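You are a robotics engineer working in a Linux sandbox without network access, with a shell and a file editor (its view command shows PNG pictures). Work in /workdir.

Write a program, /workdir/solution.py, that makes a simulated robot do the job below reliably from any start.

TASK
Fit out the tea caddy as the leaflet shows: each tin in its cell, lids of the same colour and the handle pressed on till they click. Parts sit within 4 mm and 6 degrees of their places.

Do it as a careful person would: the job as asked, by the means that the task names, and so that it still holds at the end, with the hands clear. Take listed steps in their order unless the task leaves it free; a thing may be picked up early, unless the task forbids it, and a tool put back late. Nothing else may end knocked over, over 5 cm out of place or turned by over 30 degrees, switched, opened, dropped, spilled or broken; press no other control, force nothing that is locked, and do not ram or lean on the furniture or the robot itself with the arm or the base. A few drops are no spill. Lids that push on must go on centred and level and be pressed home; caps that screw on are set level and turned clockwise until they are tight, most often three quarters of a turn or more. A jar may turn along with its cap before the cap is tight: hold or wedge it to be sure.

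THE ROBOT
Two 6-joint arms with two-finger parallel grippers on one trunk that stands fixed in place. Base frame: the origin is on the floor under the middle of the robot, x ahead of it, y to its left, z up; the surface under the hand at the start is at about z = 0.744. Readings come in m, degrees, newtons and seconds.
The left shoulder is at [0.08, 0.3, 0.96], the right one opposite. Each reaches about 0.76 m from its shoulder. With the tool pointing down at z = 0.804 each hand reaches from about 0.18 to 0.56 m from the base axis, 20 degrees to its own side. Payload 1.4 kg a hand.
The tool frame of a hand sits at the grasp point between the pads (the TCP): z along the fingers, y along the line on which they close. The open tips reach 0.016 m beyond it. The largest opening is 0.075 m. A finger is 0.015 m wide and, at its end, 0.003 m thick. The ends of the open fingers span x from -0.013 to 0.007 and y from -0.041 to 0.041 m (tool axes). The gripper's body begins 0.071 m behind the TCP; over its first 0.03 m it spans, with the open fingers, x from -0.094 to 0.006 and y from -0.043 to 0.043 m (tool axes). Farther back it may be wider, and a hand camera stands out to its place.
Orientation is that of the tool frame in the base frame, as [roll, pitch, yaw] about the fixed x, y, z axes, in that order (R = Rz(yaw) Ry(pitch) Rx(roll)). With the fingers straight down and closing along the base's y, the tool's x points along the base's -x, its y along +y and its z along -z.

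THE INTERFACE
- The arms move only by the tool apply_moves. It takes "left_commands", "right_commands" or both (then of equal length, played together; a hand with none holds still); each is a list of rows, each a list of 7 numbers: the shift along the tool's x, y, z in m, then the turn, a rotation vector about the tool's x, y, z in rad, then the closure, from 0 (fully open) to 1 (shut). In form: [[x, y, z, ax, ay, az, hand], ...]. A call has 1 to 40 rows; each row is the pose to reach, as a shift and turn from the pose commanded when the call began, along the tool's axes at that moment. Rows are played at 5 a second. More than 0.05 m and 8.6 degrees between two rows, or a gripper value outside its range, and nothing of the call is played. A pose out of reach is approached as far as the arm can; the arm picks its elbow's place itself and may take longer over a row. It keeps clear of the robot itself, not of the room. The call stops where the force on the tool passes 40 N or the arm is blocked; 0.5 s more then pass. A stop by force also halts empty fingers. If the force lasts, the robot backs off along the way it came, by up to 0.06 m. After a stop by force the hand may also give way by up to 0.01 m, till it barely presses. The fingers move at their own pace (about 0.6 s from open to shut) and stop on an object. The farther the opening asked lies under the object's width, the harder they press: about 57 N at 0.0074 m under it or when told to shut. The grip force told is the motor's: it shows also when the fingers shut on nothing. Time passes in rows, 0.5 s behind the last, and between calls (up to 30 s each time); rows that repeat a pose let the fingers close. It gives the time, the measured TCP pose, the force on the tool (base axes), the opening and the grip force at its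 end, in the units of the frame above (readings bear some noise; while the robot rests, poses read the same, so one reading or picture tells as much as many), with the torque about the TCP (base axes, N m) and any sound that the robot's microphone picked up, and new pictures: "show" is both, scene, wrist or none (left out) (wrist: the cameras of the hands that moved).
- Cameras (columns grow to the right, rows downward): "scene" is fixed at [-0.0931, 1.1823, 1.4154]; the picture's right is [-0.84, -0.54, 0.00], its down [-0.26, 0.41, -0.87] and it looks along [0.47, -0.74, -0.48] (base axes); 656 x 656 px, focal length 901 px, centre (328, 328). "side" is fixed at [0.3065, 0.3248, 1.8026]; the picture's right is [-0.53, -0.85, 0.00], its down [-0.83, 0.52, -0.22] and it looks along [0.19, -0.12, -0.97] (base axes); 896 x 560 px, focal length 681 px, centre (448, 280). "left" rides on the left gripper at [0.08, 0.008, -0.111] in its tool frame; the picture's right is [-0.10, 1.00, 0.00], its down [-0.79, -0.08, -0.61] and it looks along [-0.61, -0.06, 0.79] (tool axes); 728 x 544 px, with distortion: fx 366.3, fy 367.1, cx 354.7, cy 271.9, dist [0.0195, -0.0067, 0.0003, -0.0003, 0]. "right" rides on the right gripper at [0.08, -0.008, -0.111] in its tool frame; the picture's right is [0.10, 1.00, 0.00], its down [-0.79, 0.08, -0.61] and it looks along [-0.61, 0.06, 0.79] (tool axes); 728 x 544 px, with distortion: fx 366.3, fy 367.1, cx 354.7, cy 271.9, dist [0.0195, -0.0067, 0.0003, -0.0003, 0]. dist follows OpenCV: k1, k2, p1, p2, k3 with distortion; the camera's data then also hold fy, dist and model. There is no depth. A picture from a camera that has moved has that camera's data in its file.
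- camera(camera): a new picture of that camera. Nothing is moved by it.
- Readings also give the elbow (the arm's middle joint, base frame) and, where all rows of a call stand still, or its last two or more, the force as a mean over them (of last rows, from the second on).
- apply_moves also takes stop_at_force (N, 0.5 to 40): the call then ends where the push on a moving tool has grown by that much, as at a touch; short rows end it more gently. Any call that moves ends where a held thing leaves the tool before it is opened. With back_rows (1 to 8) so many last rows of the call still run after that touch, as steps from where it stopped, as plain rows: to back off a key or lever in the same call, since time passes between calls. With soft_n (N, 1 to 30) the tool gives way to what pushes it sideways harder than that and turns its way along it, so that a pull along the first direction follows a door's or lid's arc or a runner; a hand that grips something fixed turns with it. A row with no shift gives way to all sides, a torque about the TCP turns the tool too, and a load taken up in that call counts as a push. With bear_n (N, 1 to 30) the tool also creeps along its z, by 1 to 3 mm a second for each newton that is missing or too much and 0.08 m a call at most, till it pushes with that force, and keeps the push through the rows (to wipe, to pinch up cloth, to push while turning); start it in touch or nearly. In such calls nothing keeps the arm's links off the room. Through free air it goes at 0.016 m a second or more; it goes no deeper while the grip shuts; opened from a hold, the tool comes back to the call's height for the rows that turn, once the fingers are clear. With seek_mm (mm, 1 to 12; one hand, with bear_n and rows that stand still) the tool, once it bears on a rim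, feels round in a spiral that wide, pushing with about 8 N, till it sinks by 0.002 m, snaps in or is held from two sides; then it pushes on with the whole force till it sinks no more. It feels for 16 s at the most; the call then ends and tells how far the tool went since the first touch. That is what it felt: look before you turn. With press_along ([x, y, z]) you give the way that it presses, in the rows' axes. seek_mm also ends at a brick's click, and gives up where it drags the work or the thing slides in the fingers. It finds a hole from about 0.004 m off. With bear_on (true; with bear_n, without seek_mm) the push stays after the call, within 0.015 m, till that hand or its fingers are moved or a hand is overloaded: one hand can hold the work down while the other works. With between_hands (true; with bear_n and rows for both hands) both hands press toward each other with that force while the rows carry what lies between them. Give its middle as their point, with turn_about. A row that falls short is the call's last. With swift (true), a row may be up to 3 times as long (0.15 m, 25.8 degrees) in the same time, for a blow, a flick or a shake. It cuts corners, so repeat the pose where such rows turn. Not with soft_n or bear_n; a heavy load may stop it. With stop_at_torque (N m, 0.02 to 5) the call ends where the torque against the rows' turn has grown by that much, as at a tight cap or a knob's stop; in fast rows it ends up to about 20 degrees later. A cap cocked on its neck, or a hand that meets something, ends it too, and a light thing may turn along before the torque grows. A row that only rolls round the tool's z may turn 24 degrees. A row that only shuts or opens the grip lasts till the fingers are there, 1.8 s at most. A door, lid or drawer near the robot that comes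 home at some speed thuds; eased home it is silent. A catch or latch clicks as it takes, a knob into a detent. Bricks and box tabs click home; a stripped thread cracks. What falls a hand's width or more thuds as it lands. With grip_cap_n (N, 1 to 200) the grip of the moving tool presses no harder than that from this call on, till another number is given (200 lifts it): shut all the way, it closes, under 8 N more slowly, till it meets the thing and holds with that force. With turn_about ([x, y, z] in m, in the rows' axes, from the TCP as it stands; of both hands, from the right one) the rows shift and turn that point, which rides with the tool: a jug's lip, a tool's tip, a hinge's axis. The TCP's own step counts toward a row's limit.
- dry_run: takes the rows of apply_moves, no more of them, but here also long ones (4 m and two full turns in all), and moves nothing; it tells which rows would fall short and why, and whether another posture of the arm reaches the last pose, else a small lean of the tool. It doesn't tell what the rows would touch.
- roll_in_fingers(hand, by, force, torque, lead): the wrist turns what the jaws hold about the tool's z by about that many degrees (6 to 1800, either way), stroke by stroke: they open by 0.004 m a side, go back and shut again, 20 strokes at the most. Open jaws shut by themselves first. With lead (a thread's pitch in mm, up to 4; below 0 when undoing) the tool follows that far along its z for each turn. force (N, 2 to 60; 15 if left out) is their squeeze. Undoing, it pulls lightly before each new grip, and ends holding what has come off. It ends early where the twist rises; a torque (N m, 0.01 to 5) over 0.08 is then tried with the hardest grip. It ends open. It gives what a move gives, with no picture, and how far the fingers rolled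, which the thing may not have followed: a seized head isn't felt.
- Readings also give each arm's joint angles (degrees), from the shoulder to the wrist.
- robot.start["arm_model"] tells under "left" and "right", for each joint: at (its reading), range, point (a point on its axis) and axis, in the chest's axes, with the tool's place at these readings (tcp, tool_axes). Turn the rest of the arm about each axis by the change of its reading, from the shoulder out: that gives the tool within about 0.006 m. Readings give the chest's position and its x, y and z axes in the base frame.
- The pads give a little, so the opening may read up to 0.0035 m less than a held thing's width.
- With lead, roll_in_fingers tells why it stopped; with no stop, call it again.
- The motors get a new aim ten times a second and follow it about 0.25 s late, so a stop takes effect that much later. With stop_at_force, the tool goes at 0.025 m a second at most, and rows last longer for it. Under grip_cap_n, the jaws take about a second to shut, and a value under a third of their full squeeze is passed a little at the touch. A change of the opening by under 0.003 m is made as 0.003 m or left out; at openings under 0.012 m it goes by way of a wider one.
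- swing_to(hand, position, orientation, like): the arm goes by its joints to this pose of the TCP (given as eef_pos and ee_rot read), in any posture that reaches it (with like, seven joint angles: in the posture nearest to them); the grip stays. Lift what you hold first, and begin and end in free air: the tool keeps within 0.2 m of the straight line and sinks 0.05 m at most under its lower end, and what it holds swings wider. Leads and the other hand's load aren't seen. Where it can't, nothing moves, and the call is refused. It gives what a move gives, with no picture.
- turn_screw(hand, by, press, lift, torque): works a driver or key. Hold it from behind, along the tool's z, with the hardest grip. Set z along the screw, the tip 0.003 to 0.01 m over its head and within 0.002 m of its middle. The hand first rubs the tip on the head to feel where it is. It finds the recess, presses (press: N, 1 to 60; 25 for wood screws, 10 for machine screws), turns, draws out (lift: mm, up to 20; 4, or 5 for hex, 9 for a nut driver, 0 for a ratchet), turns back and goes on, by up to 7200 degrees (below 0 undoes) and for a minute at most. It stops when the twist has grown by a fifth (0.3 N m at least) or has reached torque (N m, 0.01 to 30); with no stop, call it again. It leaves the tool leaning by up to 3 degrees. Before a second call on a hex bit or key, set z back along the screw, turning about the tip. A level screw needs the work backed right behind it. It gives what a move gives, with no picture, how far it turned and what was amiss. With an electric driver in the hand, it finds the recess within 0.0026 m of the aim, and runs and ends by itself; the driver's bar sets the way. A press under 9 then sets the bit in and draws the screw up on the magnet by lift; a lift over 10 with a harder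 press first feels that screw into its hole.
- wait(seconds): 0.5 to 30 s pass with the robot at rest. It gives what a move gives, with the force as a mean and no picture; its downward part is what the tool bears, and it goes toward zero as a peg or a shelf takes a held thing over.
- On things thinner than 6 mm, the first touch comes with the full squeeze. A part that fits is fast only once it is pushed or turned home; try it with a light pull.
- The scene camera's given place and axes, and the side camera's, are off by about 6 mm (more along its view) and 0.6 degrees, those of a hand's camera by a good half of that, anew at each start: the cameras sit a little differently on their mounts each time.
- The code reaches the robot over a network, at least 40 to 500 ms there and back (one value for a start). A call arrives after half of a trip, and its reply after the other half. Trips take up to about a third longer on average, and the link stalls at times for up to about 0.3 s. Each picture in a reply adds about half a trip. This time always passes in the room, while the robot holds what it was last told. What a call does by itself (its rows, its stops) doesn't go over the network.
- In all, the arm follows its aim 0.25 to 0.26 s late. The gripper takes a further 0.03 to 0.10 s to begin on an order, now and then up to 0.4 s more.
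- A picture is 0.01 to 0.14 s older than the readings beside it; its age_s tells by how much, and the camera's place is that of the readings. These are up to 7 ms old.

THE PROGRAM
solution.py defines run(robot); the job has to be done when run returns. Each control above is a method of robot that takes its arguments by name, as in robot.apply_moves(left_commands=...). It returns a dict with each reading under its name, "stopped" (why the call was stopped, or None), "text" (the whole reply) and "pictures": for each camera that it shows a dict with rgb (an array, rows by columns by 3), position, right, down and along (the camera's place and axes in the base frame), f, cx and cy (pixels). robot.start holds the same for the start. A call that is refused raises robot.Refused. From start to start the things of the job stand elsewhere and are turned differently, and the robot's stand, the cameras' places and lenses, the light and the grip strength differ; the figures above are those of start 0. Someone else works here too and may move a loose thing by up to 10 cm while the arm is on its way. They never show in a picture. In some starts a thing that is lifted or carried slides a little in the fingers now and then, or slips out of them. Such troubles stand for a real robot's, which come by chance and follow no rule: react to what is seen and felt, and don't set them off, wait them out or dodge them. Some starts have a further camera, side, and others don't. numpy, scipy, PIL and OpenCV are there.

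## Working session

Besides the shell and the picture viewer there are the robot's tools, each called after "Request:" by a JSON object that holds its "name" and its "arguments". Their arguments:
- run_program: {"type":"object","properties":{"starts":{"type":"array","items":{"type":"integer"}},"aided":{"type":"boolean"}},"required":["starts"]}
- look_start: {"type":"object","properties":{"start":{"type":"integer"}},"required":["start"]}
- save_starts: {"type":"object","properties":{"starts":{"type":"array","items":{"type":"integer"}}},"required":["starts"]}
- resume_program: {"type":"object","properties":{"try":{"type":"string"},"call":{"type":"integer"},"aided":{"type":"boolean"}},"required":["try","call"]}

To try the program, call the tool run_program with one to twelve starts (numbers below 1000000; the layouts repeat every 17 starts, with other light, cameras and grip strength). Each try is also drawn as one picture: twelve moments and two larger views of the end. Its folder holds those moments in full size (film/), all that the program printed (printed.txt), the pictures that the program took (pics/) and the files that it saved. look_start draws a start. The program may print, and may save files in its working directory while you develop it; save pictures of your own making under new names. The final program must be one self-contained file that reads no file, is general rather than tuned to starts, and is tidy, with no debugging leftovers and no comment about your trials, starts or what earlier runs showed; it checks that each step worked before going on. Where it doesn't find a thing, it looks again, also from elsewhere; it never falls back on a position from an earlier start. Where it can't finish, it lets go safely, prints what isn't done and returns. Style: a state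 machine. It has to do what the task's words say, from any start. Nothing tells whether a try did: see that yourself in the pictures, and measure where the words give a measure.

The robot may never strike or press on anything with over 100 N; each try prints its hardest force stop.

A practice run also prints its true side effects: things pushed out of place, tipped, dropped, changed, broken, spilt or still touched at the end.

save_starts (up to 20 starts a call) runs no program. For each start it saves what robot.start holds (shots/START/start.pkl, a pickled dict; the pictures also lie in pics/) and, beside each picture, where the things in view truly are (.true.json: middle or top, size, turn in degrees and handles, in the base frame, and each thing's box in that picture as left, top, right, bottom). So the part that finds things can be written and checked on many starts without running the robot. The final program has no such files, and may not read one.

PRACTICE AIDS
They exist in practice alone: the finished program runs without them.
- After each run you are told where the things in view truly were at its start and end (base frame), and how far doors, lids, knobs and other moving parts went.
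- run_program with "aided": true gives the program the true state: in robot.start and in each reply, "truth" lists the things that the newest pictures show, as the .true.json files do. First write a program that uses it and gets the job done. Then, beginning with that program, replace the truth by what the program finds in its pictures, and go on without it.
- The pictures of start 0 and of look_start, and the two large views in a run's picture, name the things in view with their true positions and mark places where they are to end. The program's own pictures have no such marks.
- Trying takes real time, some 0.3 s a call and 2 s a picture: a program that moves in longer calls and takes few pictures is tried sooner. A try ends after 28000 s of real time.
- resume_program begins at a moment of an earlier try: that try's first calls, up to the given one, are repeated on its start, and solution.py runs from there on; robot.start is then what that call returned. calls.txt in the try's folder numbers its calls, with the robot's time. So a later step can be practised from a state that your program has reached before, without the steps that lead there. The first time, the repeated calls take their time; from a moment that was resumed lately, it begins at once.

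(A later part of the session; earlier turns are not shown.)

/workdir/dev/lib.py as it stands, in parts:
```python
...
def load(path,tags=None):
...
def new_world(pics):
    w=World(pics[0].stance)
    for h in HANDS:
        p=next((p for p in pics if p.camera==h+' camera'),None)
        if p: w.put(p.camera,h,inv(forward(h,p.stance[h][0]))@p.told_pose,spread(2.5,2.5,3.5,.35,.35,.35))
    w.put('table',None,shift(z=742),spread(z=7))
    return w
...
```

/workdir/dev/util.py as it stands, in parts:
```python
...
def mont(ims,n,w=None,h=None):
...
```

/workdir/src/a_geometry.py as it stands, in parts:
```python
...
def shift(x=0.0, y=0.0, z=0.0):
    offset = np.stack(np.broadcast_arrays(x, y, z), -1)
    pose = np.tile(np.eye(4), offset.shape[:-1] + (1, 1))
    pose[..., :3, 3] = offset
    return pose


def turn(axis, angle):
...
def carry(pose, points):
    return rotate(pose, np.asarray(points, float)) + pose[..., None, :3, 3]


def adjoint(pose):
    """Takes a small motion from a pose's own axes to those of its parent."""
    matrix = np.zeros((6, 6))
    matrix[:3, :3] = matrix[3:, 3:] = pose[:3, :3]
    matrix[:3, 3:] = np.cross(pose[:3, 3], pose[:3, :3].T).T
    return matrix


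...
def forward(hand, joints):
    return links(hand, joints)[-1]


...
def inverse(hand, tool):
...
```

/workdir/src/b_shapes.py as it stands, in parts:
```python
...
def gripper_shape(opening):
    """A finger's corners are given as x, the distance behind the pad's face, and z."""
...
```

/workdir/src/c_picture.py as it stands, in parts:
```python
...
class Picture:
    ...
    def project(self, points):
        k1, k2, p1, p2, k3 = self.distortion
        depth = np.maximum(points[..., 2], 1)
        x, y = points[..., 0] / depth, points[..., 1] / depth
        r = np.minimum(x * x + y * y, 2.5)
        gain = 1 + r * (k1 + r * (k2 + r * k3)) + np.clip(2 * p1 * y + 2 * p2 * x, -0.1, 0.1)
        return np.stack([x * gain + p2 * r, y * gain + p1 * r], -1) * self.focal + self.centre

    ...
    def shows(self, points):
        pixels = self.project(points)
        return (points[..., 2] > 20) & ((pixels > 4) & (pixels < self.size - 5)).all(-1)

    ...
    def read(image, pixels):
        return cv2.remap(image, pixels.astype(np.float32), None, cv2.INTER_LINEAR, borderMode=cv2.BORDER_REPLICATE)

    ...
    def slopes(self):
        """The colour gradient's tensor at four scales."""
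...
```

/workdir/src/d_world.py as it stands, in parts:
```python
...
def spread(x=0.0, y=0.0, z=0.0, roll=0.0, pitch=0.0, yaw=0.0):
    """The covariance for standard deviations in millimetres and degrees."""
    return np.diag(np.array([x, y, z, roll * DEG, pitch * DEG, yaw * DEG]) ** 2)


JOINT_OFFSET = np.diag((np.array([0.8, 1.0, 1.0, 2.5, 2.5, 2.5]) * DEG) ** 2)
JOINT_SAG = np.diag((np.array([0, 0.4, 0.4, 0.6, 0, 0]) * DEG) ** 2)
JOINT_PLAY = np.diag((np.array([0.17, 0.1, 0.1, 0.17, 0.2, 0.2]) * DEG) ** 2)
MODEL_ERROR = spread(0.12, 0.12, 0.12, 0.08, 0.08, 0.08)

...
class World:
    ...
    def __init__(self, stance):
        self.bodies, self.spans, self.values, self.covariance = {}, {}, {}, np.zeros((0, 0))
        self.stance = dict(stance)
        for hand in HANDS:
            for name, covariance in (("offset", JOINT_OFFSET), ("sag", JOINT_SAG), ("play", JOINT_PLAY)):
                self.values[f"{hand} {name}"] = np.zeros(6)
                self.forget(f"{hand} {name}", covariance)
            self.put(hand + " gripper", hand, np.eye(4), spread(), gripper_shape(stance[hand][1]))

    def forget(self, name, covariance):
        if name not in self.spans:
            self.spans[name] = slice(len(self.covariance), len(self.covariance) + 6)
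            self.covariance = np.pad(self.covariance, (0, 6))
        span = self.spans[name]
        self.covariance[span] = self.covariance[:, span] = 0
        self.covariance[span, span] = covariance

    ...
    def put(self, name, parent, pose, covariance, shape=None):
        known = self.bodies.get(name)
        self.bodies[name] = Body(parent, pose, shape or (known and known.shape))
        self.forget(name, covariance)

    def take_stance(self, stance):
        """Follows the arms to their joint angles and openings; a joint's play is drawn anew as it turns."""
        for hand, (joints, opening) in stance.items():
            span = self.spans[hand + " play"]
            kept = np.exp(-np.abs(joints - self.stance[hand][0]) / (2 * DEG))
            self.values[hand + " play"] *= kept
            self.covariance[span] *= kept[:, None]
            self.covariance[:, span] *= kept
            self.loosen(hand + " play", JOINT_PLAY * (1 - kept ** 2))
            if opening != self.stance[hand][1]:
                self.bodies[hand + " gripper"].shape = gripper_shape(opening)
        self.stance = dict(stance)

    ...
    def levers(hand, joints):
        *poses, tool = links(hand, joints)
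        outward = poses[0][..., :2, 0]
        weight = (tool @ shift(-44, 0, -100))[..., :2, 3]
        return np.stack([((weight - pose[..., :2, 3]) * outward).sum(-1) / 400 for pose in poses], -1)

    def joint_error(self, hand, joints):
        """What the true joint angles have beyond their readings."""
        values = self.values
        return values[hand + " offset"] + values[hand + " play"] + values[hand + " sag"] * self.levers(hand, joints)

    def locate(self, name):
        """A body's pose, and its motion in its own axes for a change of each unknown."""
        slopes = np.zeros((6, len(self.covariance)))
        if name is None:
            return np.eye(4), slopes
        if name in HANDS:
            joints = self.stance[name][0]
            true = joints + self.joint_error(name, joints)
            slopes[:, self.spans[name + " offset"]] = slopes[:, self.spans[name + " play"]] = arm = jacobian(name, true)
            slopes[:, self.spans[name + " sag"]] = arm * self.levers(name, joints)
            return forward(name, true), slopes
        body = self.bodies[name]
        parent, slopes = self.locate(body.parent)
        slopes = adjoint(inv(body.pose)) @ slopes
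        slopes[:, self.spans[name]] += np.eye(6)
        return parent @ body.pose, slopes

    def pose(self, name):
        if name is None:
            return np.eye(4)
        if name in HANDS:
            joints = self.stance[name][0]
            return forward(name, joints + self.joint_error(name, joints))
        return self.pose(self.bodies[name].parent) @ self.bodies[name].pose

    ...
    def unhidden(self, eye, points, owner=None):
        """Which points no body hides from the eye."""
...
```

```bash
cd /workdir && cat dev/util.py dev/base1.py; cat /tmp/t2.py; ls /tmp/*.pkl; ls runs
```

```text
import pickle, json, glob, numpy as np, cv2
def things(i):
    th={}
    for f in glob.glob(f'/workdir/shots/{i}/pics/*.true.json'):
        for t in json.load(open(f))['things']:
            th[(t['name'],tuple(t['centre']))]=t
    return [th[k] for k in sorted(th)]
def start(i): return pickle.load(open(f'/workdir/shots/{i}/start.pkl','rb'))
def mont(ims,n,w=None,h=None):
    w=w or max(i.shape[1] for i in ims); h=h or max(i.shape[0] for i in ims)
    out=np.zeros((h*((len(ims)+n-1)//n),w*n,3),np.uint8)
    for k,im in enumerate(ims):
        if im.ndim==2: im=cv2.cvtColor(im,cv2.COLOR_GRAY2BGR)
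        s=min(w/im.shape[1],h/im.shape[0])
        if s!=1: im=cv2.resize(im,None,fx=s,fy=s,interpolation=cv2.INTER_AREA if s<1 else cv2.INTER_CUBIC)[:h,:w]
        out[(k//n)*h:(k//n)*h+im.shape[0],(k%n)*w:(k%n)*w+im.shape[1]]=im
    return out
def grid(im,x0,z0,s,step=10,big=50):
    for a in range(-1000,1001,step):
        c=int(round((a-x0)*s)); r=int(round((a-z0)*s))
        if not(0<=c<im.shape[1] or 0<=r<im.shape[0]): continue
        col=(0,0,255) if a%big==0 else (0,160,160)
        o=im.copy()
        cv2.line(o,(c,0),(c,im.shape[0]),col,1); cv2.line(o,(0,r),(im.shape[1],r),col,1)
        im=cv2.addWeighted(im,.65,o,.35,0)
        if a%big==0: cv2.putText(im,str(a),(c+2,12),0,.45,(0,0,255),1); cv2.putText(im,str(a),(2,r-2),0,.45,(0,0,255),1)
    return im
import numpy as np, pickle, cv2, time
from scipy.spatial.transform import Rotation as Rot
np.set_printoptions(precision=4,suppress=True,linewidth=200)
def rotv(v): return Rot.from_rotvec(np.asarray(v,float)).as_matrix()
def logr(R): return Rot.from_matrix(R).as_rotvec()
def Rz(a): c,s=np.cos(a),np.sin(a); return np.array([[c,-s,0],[s,c,0],[0,0,1]])
def Ry(a): c,s=np.cos(a),np.sin(a); return np.array([[c,0,s],[0,1,0],[-s,0,c]])
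def Rx(a): c,s=np.cos(a),np.sin(a); return np.array([[1,0,0],[0,c,-s],[0,s,c]])
DOWN=np.diag([-1.,1,-1])
def ori(yaw,tilt=0): return Rz(np.radians(yaw))@Ry(-np.radians(tilt))@DOWN
def pose(r,h): return np.array(r[h+'_eef_pos']),Rot.from_euler('xyz',r[h+'_ee_rot'],degrees=True).as_matrix()
SH={'left':np.array([.06,.3,.9601]),'right':np.array([.06,-.3,.9601])}
T0=np.array([[0,0,1.],[0,1,0],[-1,0,0]])
def fk(h,q):
    R=Rz(q[0]);p=SH[h]+R@[.02,0,0]
    R=R@Ry(q[1]);p=p+R@[0,0,.264]
    R=R@Ry(q[2]);p=p+R@[.245,0,.06]
    R=R@Ry(q[3]);p=p+R@[.074,0,0]
    R=R@Rz(-q[4])@Rx(q[5]);p=p+R@[.1663,0,-.044]
    return p,R@T0
def ik(h,p,R):
    W=p-R@[.044,0,.1663]-SH[h]
    q1=np.arctan2(W[1],W[0]);M=Rz(-q1)@R@T0.T;d=M[:,0]
    q5=-np.arcsin(d[1]);phi=np.arctan2(-d[2],d[0])
    N=Rz(q5)@Ry(-phi)@M;q6=np.arctan2(N[2,1],N[1,1])
    x=np.hypot(W[0],W[1])-.02-.074*np.cos(phi);z=W[2]+.074*np.sin(phi)
    a=.264;b=np.hypot(.245,.06);c=(x*x+z*z-a*a-b*b)/(2*a*b)
    if c>1: return None
    e=np.arccos(c);q2=np.arctan2(x,z)-np.arctan2(b*np.sin(e),a+b*np.cos(e));q3=e-np.arctan2(.245,.06)
    return np.array([q1,q2,q3,phi-q2-q3,q5,q6])
def qread(r,h):
    q=np.array(r[h+'_joint angles'])[[0,1,3,4,5,6]]-[0,0,90,0,90,0]
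    return np.radians(q*([-1,1,1,1,-1,-1] if h=='left' else 1))
class Bot:
    def __init__(s,robot):
        s.r=robot;s.last=robot.start;s.cmd={h:pose(robot.start,h) for h in('left','right')};s.g={'left':0.,'right':0.};s.log=[]
        s.q={h:ik(h,*s.cmd[h]) for h in s.cmd}
    def goq(s,tq,g=None,n=None,hold=0,show=None,tag='',**kw):
        if g: s.g.update(g)
        if n is None: n=max(1,int(np.ceil(max(np.degrees(np.abs(tq[h]-s.q[h])).sum() for h in tq)/7)))
        n=min(n,40-hold)
        for h in tq:
            p0,R0=s.cmd[h];rows=[]
            for k in range(1,n+1):
                p,R=fk(h,s.q[h]+(tq[h]-s.q[h])*k/n)
                rows.append([*map(float,R0.T@(p-p0)),*map(float,logr(R0.T@R)),s.g[h]])
            kw[h+'_commands']=rows+[rows[-1]]*hold
            s.cmd[h]=(p,R);s.q[h]=tq[h].copy()
        if show: kw['show']=show
        r=s.r.apply_moves(**kw);s.last=r
        s.log.append((tag,{h:s.q[h].copy() for h in s.q},r))
        if r['stopped']: print(len(s.log),r['text'])
        return r
    def save(s): pickle.dump(s.log,open('log.pkl','wb'))
def elbow(h,q): return SH[h]+Rz(q[0])@(np.array([.02,0,0])+Ry(q[1])@[0,0,.264])
def qfine(r,h):
    q=qread(r,h);q0=q.copy();p,R=pose(r,h);e=np.array(r[h+'_elbow'])
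    def res(q):
        a,B=fk(h,q);return np.r_[(a-p)*1e4,np.degrees(logr(B@R.T))*10,np.degrees(q-q0)*10,(elbow(h,q)-e)*1e4]
    r0=res(q);J=np.array([(res(q+d)-r0)/1e-5 for d in np.eye(6)*1e-5]).T
    q=q-np.linalg.lstsq(J,r0,rcond=None)[0]
    return q
def jac(h,q):
    p,R=fk(h,q);J=[]
    for d in np.eye(6)*1e-6:
        a,B=fk(h,q+d);J.append(np.r_[a-p,logr(B@R.T)]/1e-6)
    return np.array(J).T
def play(s,paths,show=None,tag='',**kw):
    n=max(len(v) for v in paths.values())
    for h,Q in paths.items():
        p0,R0=s.cmd[h];rows=[]
        for q in list(Q)+[Q[-1]]*(n-len(Q)):
            p,R=fk(h,q);rows.append([*map(float,R0.T@(p-p0)),*map(float,logr(R0.T@R)),s.g[h]])
        kw[h+'_commands']=rows;s.cmd[h]=(p,R);s.q[h]=q.copy()
    if show: kw['show']=show
    r=s.r.apply_moves(**kw);s.last=r
    s.log.append((tag,{h:s.q[h].copy() for h in s.q},r))
    if r['stopped']: print(len(s.log),r['text'])
    return r
Bot.play=play
import sys; sys.path.insert(0,'/workdir/dev')
import lib,copy
from lib import *
lib.JOINT_PLAY[:]=np.eye(6)*(1.0*DEG)**2
out={}
for st in map(int,sys.argv[1:]):
    pics,truth=load(f'runs/008_start{st}',('survey','rand'))
    w=new_world(pics);put_truth(w,truth);z=np.mean([t['foot_top_z'][0] for t in truth if ' tin' in t['name']])*1e3
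    w.put('table',None,shift(z=z),spread())
    for p in pics[:8]:
        w.take_stance(p.stance);n=p.camera.split()[0]+' gripper';m=w.match(p,n)
        if m.score>.65: w.absorb(p,n,m)
    names=['caddy']+[n for n in w.bodies if n[-3:] in('tin','lid')][::-1]
    def go(w,p):
        c=0
        for n in names:
            m=w.match(p,n)
            if m.score>(.75 if n=='caddy' else .58) and m.share>.4 and m.surprise<25 and (n=='caddy' or c or p.k>4): w.absorb(p,n,m);c+=3 if n=='caddy' else 1
        return c
    for p in [pics[i] for i in (5,4,3,2,7,6,1,0)]+pics[8:]:
        w.take_stance(p.stance);p.c=go(w,p);p.cam=w.pose(p.camera);p.__dict__.pop('light',0);p.__dict__.pop('slopes',0)
    mount={h:w.bodies[h+' camera'].pose for h in HANDS}
    for n in names: w.forget(n,spread(.2,.2))
    res=[]
    for p in pics:
        v=copy.deepcopy(w);v.take_stance(p.stance);h=p.camera.split()[0]
        v.put(p.camera,None,p.cam,spread(3,3,3,.5,.5,.5));v.put(h+' gripper',p.camera,inv(mount[h]),spread());c=go(v,p)
        res.append(dict(k=p.k,h=h,c=c,q=p.stance[h][0],cam=v.pose(p.camera),cov=v.doubt(None,p.camera),mount=mount[h]));p.__dict__.pop('light',0);p.__dict__.pop('slopes',0)
    print(st,[r['c'] for r in res])
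    pickle.dump((res,{n:w.pose(n) for n in names}),open(f'/tmp/cams{st}.pkl','wb'))
/tmp/cams18.pkl
/tmp/cams20.pkl
/tmp/cams22.pkl
/tmp/cams23.pkl
/tmp/cams27.pkl
/tmp/cams29.pkl
/tmp/cams33.pkl
/tmp/cams9.pkl
/tmp/fits.pkl
002_start0
003_start13
003_start7
003_start9
004_start0
004_start12
004_start4
004_start9
005_start0
005_start11
005_start14
005_start15
005_start2
005_start9
006_start2
006_start4
007_start2
007_start4
008_start18
008_start20
008_start22
008_start23
008_start27
008_start29
008_start33
008_start9
```

View /workdir/start0/pics/000_side.png

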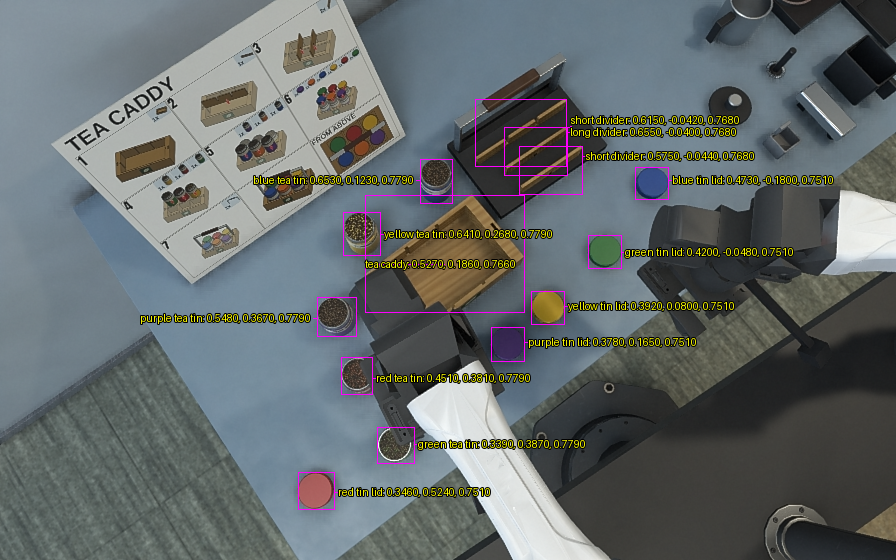

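```bash
cd /workdir && export OMP_NUM_THREADS=1 && cat > /tmp/a.py <<'E'
import sys; sys.path.insert(0,'/workdir/dev')
from lib import *
pics,truth=load('runs/008_start9',('survey',))
cv2.imwrite('v/a.png',mont([p.rgb[:,:,::-1] for p in pics],3,640,478))
for t in truth: print(t)
E
python /tmp/a.py; cat solution.py; ls /tmp/*.py
```

```text
{'name': 'tea caddy', 'centre': [0.532, 0.142, 0.768], 'size': [0.21, 0.129, 0.044], 'yaw': -85.0, 'tilt': 0, 'foot_top_z': [0.746, 0.79]}
{'name': 'long divider', 'centre': [0.615, -0.157, 0.77], 'size': [0.178, 0.005, 0.038], 'yaw': -94.0, 'tilt': 0, 'foot_top_z': [0.751, 0.789]}
{'name': 'short divider', 'centre': [0.535, -0.152, 0.77], 'size': [0.119, 0.005, 0.038], 'yaw': -94.0, 'tilt': 0, 'foot_top_z': [0.751, 0.789]}
{'name': 'short divider', 'centre': [0.575, -0.155, 0.77], 'size': [0.119, 0.005, 0.038], 'yaw': -94.0, 'tilt': 0, 'foot_top_z': [0.751, 0.789]}
{'name': 'green tea tin', 'centre': [0.657, 0.455, 0.782], 'size': [0.05, 0.05, 0.071], 'yaw': 79.0, 'tilt': 0, 'foot_top_z': [0.746, 0.817]}
{'name': 'red tea tin', 'centre': [0.642, 0.352, 0.782], 'size': [0.05, 0.05, 0.071], 'yaw': -136.0, 'tilt': 0, 'foot_top_z': [0.746, 0.817]}
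{'name': 'yellow tea tin', 'centre': [0.397, 0.436, 0.782], 'size': [0.05, 0.05, 0.071], 'yaw': -161.0, 'tilt': 0, 'foot_top_z': [0.746, 0.817]}
{'name': 'blue tea tin', 'centre': [0.461, 0.336, 0.782], 'size': [0.05, 0.05, 0.071], 'yaw': -121.0, 'tilt': 0, 'foot_top_z': [0.746, 0.817]}
{'name': 'orange tea tin', 'centre': [0.362, 0.212, 0.782], 'size': [0.05, 0.05, 0.071], 'yaw': -99.0, 'tilt': 0, 'foot_top_z': [0.746, 0.817]}
{'name': 'purple tea tin', 'centre': [0.706, 0.245, 0.782], 'size': [0.05, 0.05, 0.071], 'yaw': 144.0, 'tilt': 0, 'foot_top_z': [0.746, 0.817]}
{'name': 'green tin lid', 'centre': [0.473, -0.024, 0.753], 'size': [0.052, 0.052, 0.014], 'yaw': -21.0, 'tilt': 0, 'foot_top_z': [0.746, 0.76]}
{'name': 'red tin lid', 'centre': [0.381, 0.341, 0.753], 'size': [0.052, 0.052, 0.014], 'yaw': -87.0, 'tilt': 0, 'foot_top_z': [0.746, 0.76]}
{'name': 'yellow tin lid', 'centre': [0.39, -0.049, 0.753], 'size': [0.052, 0.052, 0.014], 'yaw': -98.0, 'tilt': 0, 'foot_top_z': [0.746, 0.76]}
{'name': 'blue tin lid', 'centre': [0.401, -0.21, 0.753], 'size': [0.052, 0.052, 0.014], 'yaw': -92.0, 'tilt': 0, 'foot_top_z': [0.746, 0.76]}
{'name': 'orange tin lid', 'centre': [0.381, -0.13, 0.753], 'size': [0.052, 0.052, 0.014], 'yaw': -61.0, 'tilt': 0, 'foot_top_z': [0.746, 0.76]}
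{'name': 'purple tin lid', 'centre': [0.394, 0.092, 0.753], 'size': [0.052, 0.052, 0.014], 'yaw': -21.0, 'tilt': 0, 'foot_top_z': [0.746, 0.76]}
import numpy as np, pickle, cv2, time
from scipy.spatial.transform import Rotation as Rot
np.set_printoptions(precision=4,suppress=True,linewidth=200)
def rotv(v): return Rot.from_rotvec(np.asarray(v,float)).as_matrix()
def logr(R): return Rot.from_matrix(R).as_rotvec()
def Rz(a): c,s=np.cos(a),np.sin(a); return np.array([[c,-s,0],[s,c,0],[0,0,1]])
def Ry(a): c,s=np.cos(a),np.sin(a); return np.array([[c,0,s],[0,1,0],[-s,0,c]])
def Rx(a): c,s=np.cos(a),np.sin(a); return np.array([[1,0,0],[0,c,-s],[0,s,c]])
DOWN=np.diag([-1.,1,-1])
def ori(yaw,tilt=0): return Rz(np.radians(yaw))@Ry(-np.radians(tilt))@DOWN
def pose(r,h): return np.array(r[h+'_eef_pos']),Rot.from_euler('xyz',r[h+'_ee_rot'],degrees=True).as_matrix()
SH={'left':np.array([.06,.3,.9601]),'right':np.array([.06,-.3,.9601])}
T0=np.array([[0,0,1.],[0,1,0],[-1,0,0]])
def fk(h,q):
    R=Rz(q[0]);p=SH[h]+R@[.02,0,0]
    R=R@Ry(q[1]);p=p+R@[0,0,.264]
    R=R@Ry(q[2]);p=p+R@[.245,0,.06]
    R=R@Ry(q[3]);p=p+R@[.074,0,0]
    R=R@Rz(-q[4])@Rx(q[5]);p=p+R@[.1663,0,-.044]
    return p,R@T0
def ik(h,p,R):
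    W=p-R@[.044,0,.1663]-SH[h]
    q1=np.arctan2(W[1],W[0]);M=Rz(-q1)@R@T0.T;d=M[:,0]
    q5=-np.arcsin(d[1]);phi=np.arctan2(-d[2],d[0])
    N=Rz(q5)@Ry(-phi)@M;q6=np.arctan2(N[2,1],N[1,1])
    x=np.hypot(W[0],W[1])-.02-.074*np.cos(phi);z=W[2]+.074*np.sin(phi)
    a=.264;b=np.hypot(.245,.06);c=(x*x+z*z-a*a-b*b)/(2*a*b)
    if c>1: return None
    e=np.arccos(c);q2=np.arctan2(x,z)-np.arctan2(b*np.sin(e),a+b*np.cos(e));q3=e-np.arctan2(.245,.06)
    return np.array([q1,q2,q3,phi-q2-q3,q5,q6])
def qread(r,h):
    q=np.array(r[h+'_joint angles'])[[0,1,3,4,5,6]]-[0,0,90,0,90,0]
    return np.radians(q*([-1,1,1,1,-1,-1] if h=='left' else 1))
class Bot:
    def __init__(s,robot):
        s.r=robot;s.last=robot.start;s.cmd={h:pose(robot.start,h) for h in('left','right')};s.g={'left':0.,'right':0.};s.log=[]
        s.q={h:ik(h,*s.cmd[h]) for h in s.cmd}
    def goq(s,tq,g=None,n=None,hold=0,show=None,tag='',**kw):
        if g: s.g.update(g)
        if n is None: n=max(1,int(np.ceil(max(np.degrees(np.abs(tq[h]-s.q[h])).sum() for h in tq)/7)))
        n=min(n,40-hold)
        for h in tq:
            p0,R0=s.cmd[h];rows=[]
            for k in range(1,n+1):
                p,R=fk(h,s.q[h]+(tq[h]-s.q[h])*k/n)
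                rows.append([*map(float,R0.T@(p-p0)),*map(float,logr(R0.T@R)),s.g[h]])
            kw[h+'_commands']=rows+[rows[-1]]*hold
            s.cmd[h]=(p,R);s.q[h]=tq[h].copy()
        if show: kw['show']=show
        r=s.r.apply_moves(**kw);s.last=r
        s.log.append((tag,{h:s.q[h].copy() for h in s.q},r))
        if r['stopped']: print(len(s.log),r['text'])
        return r
    def save(s): pickle.dump(s.log,open('log.pkl','wb'))
def elbow(h,q): return SH[h]+Rz(q[0])@(np.array([.02,0,0])+Ry(q[1])@[0,0,.264])
def qfine(r,h):
    q=qread(r,h);q0=q.copy();p,R=pose(r,h);e=np.array(r[h+'_elbow'])
    def res(q):
        a,B=fk(h,q);return np.r_[(a-p)*1e4,np.degrees(logr(B@R.T))*10,np.degrees(q-q0)*10,(elbow(h,q)-e)*1e4]
    r0=res(q);J=np.array([(res(q+d)-r0)/1e-5 for d in np.eye(6)*1e-5]).T
    q=q-np.linalg.lstsq(J,r0,rcond=None)[0]
    return q
def jac(h,q):
    p,R=fk(h,q);J=[]
    for d in np.eye(6)*1e-6:
        a,B=fk(h,q+d);J.append(np.r_[a-p,logr(B@R.T)]/1e-6)
    return np.array(J).T
def play(s,paths,show=None,tag='',**kw):
    n=max(len(v) for v in paths.values())
    for h,Q in paths.items():
        p0,R0=s.cmd[h];rows=[]
        for q in list(Q)+[Q[-1]]*(n-len(Q)):
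            p,R=fk(h,q);rows.append([*map(float,R0.T@(p-p0)),*map(float,logr(R0.T@R)),s.g[h]])
        kw[h+'_commands']=rows;s.cmd[h]=(p,R);s.q[h]=q.copy()
    if show: kw['show']=show
    r=s.r.apply_moves(**kw);s.last=r
    s.log.append((tag,{h:s.q[h].copy() for h in s.q},r))
    if r['stopped']: print(len(s.log),r['text'])
    return r
Bot.play=play
def polar(h,az,r,z,yaw,tilt,roll=0):
    p=SH[h]+Rz(np.radians(az))@[r,0,0];p[2]=z
    return ik(h,p,ori(az+yaw,tilt)@Rx(np.radians(roll)))
def run(robot):
    b=Bot(robot); rad=np.radians; b.log.append(('start',dict(b.q),robot.start))
    try:
        for (a,c,r,z,yaw,tilt,roll,g) in ((0,0,.22,1.0,0,-5,0,.5),(32,42,.26,1.01,-15,8,8,.9),(-10,10,.30,1.0,25,15,-10,.9),(-42,-32,.26,1.01,15,8,-8,.9)):
            b.goq({'left':polar('left',a,r,z,yaw,tilt,roll),'right':polar('right',c,r,z,yaw,tilt,roll)},g={'left':g,'right':g},show='wrist',hold=3,tag='survey')
        T={t['name']:t for _,_,r in b.log for t in r['truth']};z0=T['tea caddy']['foot_top_z'][0]
        C=np.array(T['tea caddy']['centre']);D=np.array(T['long divider']['centre']);rng=np.random.default_rng(int(C[0]*1000))
        for k in range(20):
            tq={}
            for h,s in (('left',1),('right',-1)):
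                aim=C+(D-C)*rng.uniform(*((-.5,.3) if s>0 else (.1,1.0)))-[rng.uniform(0,.08),0,0]
                while 1:
                    q=rad(rng.uniform([-60,-10,-60,-40,-60,-90],[60,70,50,85,60,90]));p,R=fk(h,q)
                    if not(z0+.17<p[2]<z0+.3 and .25<p[0]<min(C[0],D[0],.6) and .1<s*p[1]<(.5 if s>0 else .33)): continue
                    cam=p+R@[.08,0,-.11];v=R.T@(aim-cam);v/=np.linalg.norm(v)
                    if v@[-.35,0,.937]>np.cos(rad(14)) and s*cam[1]>.06 and s*(p+R@[-.1,0,-.1])[1]>.06 and cam[2]>z0+.18: break
                tq[h]=q
            b.goq(tq,g={h:float(rng.choice([0,.4,.9,1])) for h in tq},show='wrist',hold=4,tag='rand')
    finally:
        b.save()
/tmp/a.py
/tmp/b.py
/tmp/c.py
/tmp/d.py
/tmp/fing.py
/tmp/k.py
/tmp/t.py
/tmp/t2.py
/tmp/t3.py
/tmp/t4.py
/tmp/v1.py
/tmp/v2.py
```

View /workdir/v/a.png

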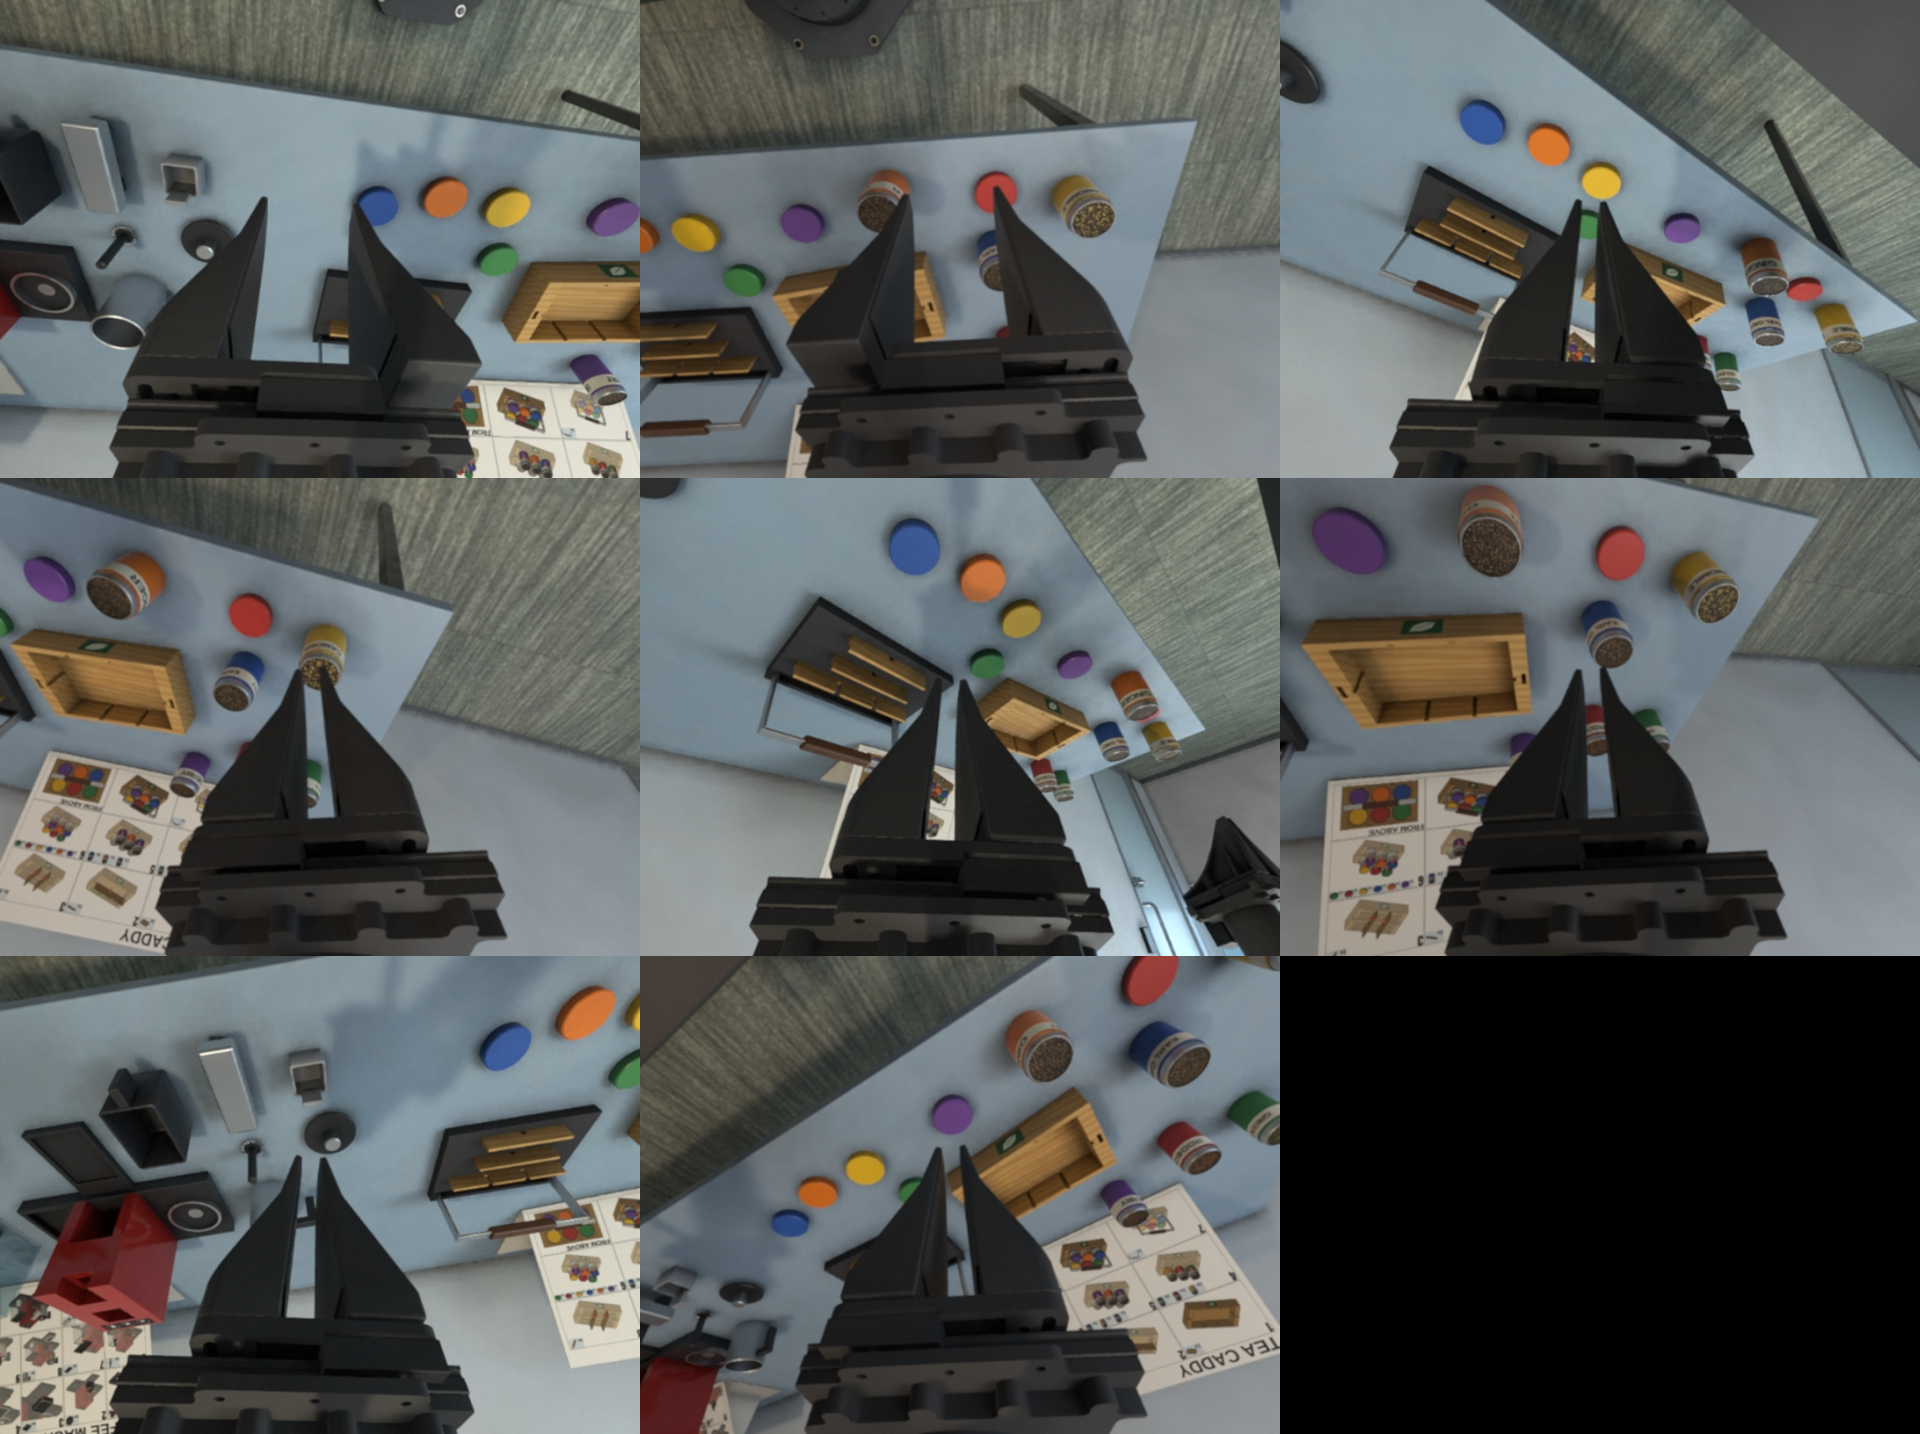

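```bash
cd /workdir && cat /tmp/t4.py; cat dev/lay.py | head -40
```

```text
import sys; sys.path.insert(0,'/workdir/dev')
from lib import *
# params: 6 joints x 6 frame errors (before joint rotation), gain 6, sag 6, lash 6, mount 6, sin/cos 12
S6=np.r_[1,1,1,DEG,DEG,DEG]
def model(h,Q,D,mount,th,play=0):
    lev=World.levers(h,Q);q=Q+DEG*(th[36:42]*Q+th[42:48]*lev+th[48:54]*D+th[60:66]*np.sin(2*Q)+th[66:72]*np.cos(2*Q)+play)
    pose=shift(*SHOULDER[h])
    for k,(o,a,s) in enumerate(JOINTS): pose=pose@shift(*o)@to_pose(th[6*k:6*k+6]*S6)@turn(a,s*q[:,k])
    return pose@FLANGE@mount@to_pose(th[54:60]*S6)
sig=np.r_[np.tile([2,2,2,.5,.5,.5],6),[.3]*6,[.3]*6,[.1]*6,[.5,.5,.5,.1,.1,.1],[.2]*12];sig[:3]=6;sig[[5,10,16,22,29,33]]=2
pl=np.ones(6)*.15
keep=np.zeros(72,bool);keep[[0,1,2,3,4,5,10,16,22,29,33,43,44,45,48,49,50,51,52,53,54,55,56,57,58,59]]=True;sig[~keep]=1e-4
arms=[]
for st in (9,18,20,22,23,27,29,33):
    res,_=pickle.load(open(f'/tmp/cams{st}.pkl','rb'))
    for h in HANDS:
        R=[r for r in res if r['h']==h];R.sort(key=lambda r:r['k']);Q=np.array([r['q'] for r in R]);D=np.clip(np.diff(Q,axis=0,prepend=Q[:1])/DEG*2,-1,1)
        ok=np.array([r['c']>=6 for r in R]);ok[0]=False
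        arms.append(dict(st=st,h=h,Q=Q[ok],D=D[ok],C=np.array([r['cam'] for r in R])[ok],V=np.array([r['cov'] for r in R])[ok],m=R[0]['mount'],th=np.zeros(72)))
for outer in range(4):
    for a in arms:
        f=lambda th,play=0:to_vector(inv(a['C'])@model(a['h'],a['Q'],a['D'],a['m'],th,play))
        r=f(a['th']);a['J']=np.stack([(f(a['th']+e*.01)-r)/.01 for e in np.eye(72)],-1);a['Jp']=np.stack([(f(a['th'],e*.01)-r)/.01 for e in np.eye(6)],-1);a['y']=a['J']@a['th']-r
        a.setdefault('w',np.ones(len(r)))
    for it in range(60 if outer else 1):
        s2=[];p2=[]
        for a in arms:
            W=inv(a['V']*2+(a['Jp']*pl**2)@a['Jp'].transpose(0,2,1));Ww=W*a['w'][:,None,None]
            P=inv(np.einsum('nij,nik->jk',a['J'],Ww@a['J'])+np.diag(sig**-2.));a['th']=P@np.einsum('nij,nik,nk->j',a['J'],Ww,a['y']);a['sd']=np.sqrt(np.diag(P))
            e=a['y']-a['J']@a['th'];a['chi']=np.einsum('ni,nij,nj->n',e,W,e)
            if outer: a['w']=np.minimum(1,(15/a['chi'])**2)
            s2.append((a['th']**2,1-np.diag(P)/sig**2))
            G=a['Jp'].transpose(0,2,1)@W;u=(G@e[...,None])[...,0]*pl**2;GJ=G@a['J']
            gam=pl**2*(np.einsum('nii->ni',G@a['Jp'])-np.einsum('nij,jk,nik->ni',GJ,P,GJ,optimize=True));k=a['w']>.5;p2.append(((u[k]**2).sum(0),gam[k].sum(0)))
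        if outer:
            s2=np.sum(s2,0);sig=np.sqrt((s2[0]+1e-6)/(s2[1]+1e-3));sig[~keep]=1e-4;p2=np.sum(p2,0);pl=np.sqrt(p2[0]/p2[1])
print('sigma');print(sig.reshape(-1,6));print('play',pl)
TH=np.array([a['th'] for a in arms]);print(np.nonzero(keep)[0]);print(TH.mean(0)[keep]);print(TH.std(0)[keep]);print(np.median(np.concatenate([a['chi'] for a in arms])))import sys; sys.path.insert(0,'/workdir/dev')
from util import *
C={'green':(0,160,0),'red':(0,0,220),'yellow':(0,210,230),'blue':(220,60,0),'orange':(0,130,255),'purple':(160,0,130)}
ims=[]
for i in range(17):
    s=380;im=np.full((340,470,3),255,np.uint8)
    P=lambda p:(int(270-p[1]*s),int(335-p[0]*s))
    for y in(.3,-.3):
        for r in(.01,.5,.6,.7): cv2.circle(im,P((.06,y)),int(r*s),(200,200,200),1)
    for t in things(i):
        c=np.array(t['centre']);n=t['name'];w=n.split()[0]
        if w in C: cv2.circle(im,P(c),int(.026*s),C[w],-1 if 'tea tin' in n else 2)
        else:
            a=np.radians(t['yaw']);u=np.array([np.cos(a),np.sin(a)]);v=np.array([-u[1],u[0]]);L,W=t['size'][:2]
            cv2.polylines(im,[np.array([P(c[:2]+u*L/2*a+v*W/2*b) for a,b in((1,1),(1,-1),(-1,-1),(-1,1))])],True,(0,70,120),2 if 'caddy' in n else 1)
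            if n=='tea caddy': cv2.circle(im,P(c[:2]-v*W/2),4,(0,128,0),-1)
    cv2.putText(im,str(i),(5,25),0,.9,(0,0,0),2);im[:,-1]=0;im[-1]=0;ims.append(im)
cv2.imwrite('/workdir/v/lay.png',mont(ims,4))
```

```bash
cd /workdir && export OMP_NUM_THREADS=1 && python - <<'E'
import re
s=open('src/d_world.py').read()
a=s.index('JOINT_OFFSET =');b=s.index('MODEL_ERROR')
s=s[:a]+'''JOINT_OFFSET, OFFSET_DOUBT = np.array([[0, 0.26, 0, 0, 0, 0], [0.5, 0.35, 0.3, 2.5, 2, 2]]) * DEG
JOINT_SAG, SAG_DOUBT = np.array([[0, 0.35, -0.1, 2.26, 0, 0], [0, 0.25, 0.2, 0.45, 0, 0]]) * DEG
BACKLASH, PLAY_DOUBT = np.array([[0.18, 0.05, 0.02, 0.05, 0.08, 0.07], [0.09, 0.05, 0.05, 0.09, 0.13, 0.07]]) * DEG
BASE_PITCH, BASE_DOUBT = -0.66 * DEG, spread(3, 3, 2.5, 0.25, 0.35)
BASE_PER_WRIST_OFFSET = 245.0
'''+s[b:]
a=s.index('        for hand in HANDS:\n            for name, cov');b=s.index('    def forget')
s=s[:a]+'''        self.slack = {hand: np.zeros(6) for hand in HANDS}
        for hand in HANDS:
            for name, value, doubt in (("offset", JOINT_OFFSET, OFFSET_DOUBT), ("sag", JOINT_SAG, SAG_DOUBT),
                                       ("play", np.zeros(6), PLAY_DOUBT)):
                self.values[f"{hand} {name}"] = value.copy()
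                self.forget(f"{hand} {name}", np.diag(doubt ** 2))
            self.put(hand + " base", None, shift(*SHOULDER[hand]) @ turn("y", BASE_PITCH), BASE_DOUBT)
            self.put(hand + " gripper", hand, np.eye(4), spread(), gripper_shape(stance[hand][1]))
            coupling = np.eye(len(self.covariance))
            coupling[self.spans[hand + " base"].start, self.spans[hand + " offset"].start + 3] = BASE_PER_WRIST_OFFSET
            self.covariance = coupling @ self.covariance @ coupling.T

'''+s[b:]
s=s.replace('''            kept = np.exp(-np.abs(joints - self.stance[hand][0]) / (2 * DEG))
''','''            change = joints - self.stance[hand][0]
            kept = np.exp(-np.abs(change) / (2 * DEG))
            self.slack[hand] = np.clip(self.slack[hand] - change, -BACKLASH, BACKLASH)
''').replace('JOINT_PLAY * (1 - kept ** 2))','np.diag(PLAY_DOUBT ** 2 * (1 - kept ** 2)))')
s=s.replace('''        values = self.values
        return values[hand + " offset"] + values[hand + " play"] + values[hand + " sag"] * self.levers(hand, joints)
''','''        offset, play, sag = (self.values[f"{hand} {name}"] for name in ("offset", "play", "sag"))
        return offset + play + self.slack[hand] + sag * self.levers(hand, joints)

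    def base_error(self, hand):
        return self.bodies[hand + " base"].pose @ shift(*-SHOULDER[hand])

    def tool_at(self, hand, joints):
        """Where the tool truly is at these readings."""
        return self.base_error(hand) @ forward(hand, joints + self.joint_error(hand, joints))

    def joints_for(self, hand, tool):
        """The readings at which the tool truly has this pose."""
        true = inverse(hand, inv(self.base_error(hand)) @ tool)
        return true - self.joint_error(hand, true - self.joint_error(hand, true))
''')
s=s.replace('''            return forward(name, true), slopes
''','''            slopes[:, self.spans[name + " base"]] = adjoint(inv(forward(name, true)) @ shift(*SHOULDER[name]))
            return self.tool_at(name, joints), slopes
''').replace('''            joints = self.stance[name][0]
            return forward(name, joints + self.joint_error(name, joints))
''','''            return self.tool_at(name, self.stance[name][0])
''')
open('src/d_world.py','w').write(s)
E
cat > /tmp/a.py <<'E'
import sys; sys.path.insert(0,'/workdir/dev')
from lib import *
out={'tin':[],'lid':[]}
for st in (9,20,22,27,33):
    pics,truth=load(f'runs/008_start{st}',('survey','rand'));res,obj=pickle.load(open(f'/tmp/cams{st}.pkl','rb'))
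    w=new_world(pics)
    for p,r in zip(pics,res):
        if r['c']<6: continue
        w.take_stance(p.stance);w.put(p.camera,None,r['cam'],spread());w.put(r['h']+' gripper',p.camera,inv(r['mount']),spread())
        for n,T in obj.items():
            if n=='caddy':continue
            S=TIN if 'tin' in n else LID
            P=carry(T,np.vstack(S.solids));Q=carry(inv(r['cam']),P)
            if p.shows(Q).all() and w.unhidden(r['cam'][:3,3],P).all():
                u=p.project(Q);c=u.mean(0);s=int(np.ptp(u,axis=0).max()*.6);d=r['cam'][:3,3]-T[:3,3]
                out[n[-3:]].append((norm(d)+200*d[2]/norm(d),cv2.getRectSubPix(p.rgb[:,:,::-1].copy(),(2*s,2*s),tuple(c))[::-1,::-1]))
ims=[i for k,n in (('tin',10),('lid',5)) for _,i in sorted(out[k],key=lambda a:a[0])[:n]]
cv2.imwrite('v/a.png',mont(ims,5,320,320))
E
python /tmp/a.py
```

```text
(no output)
```

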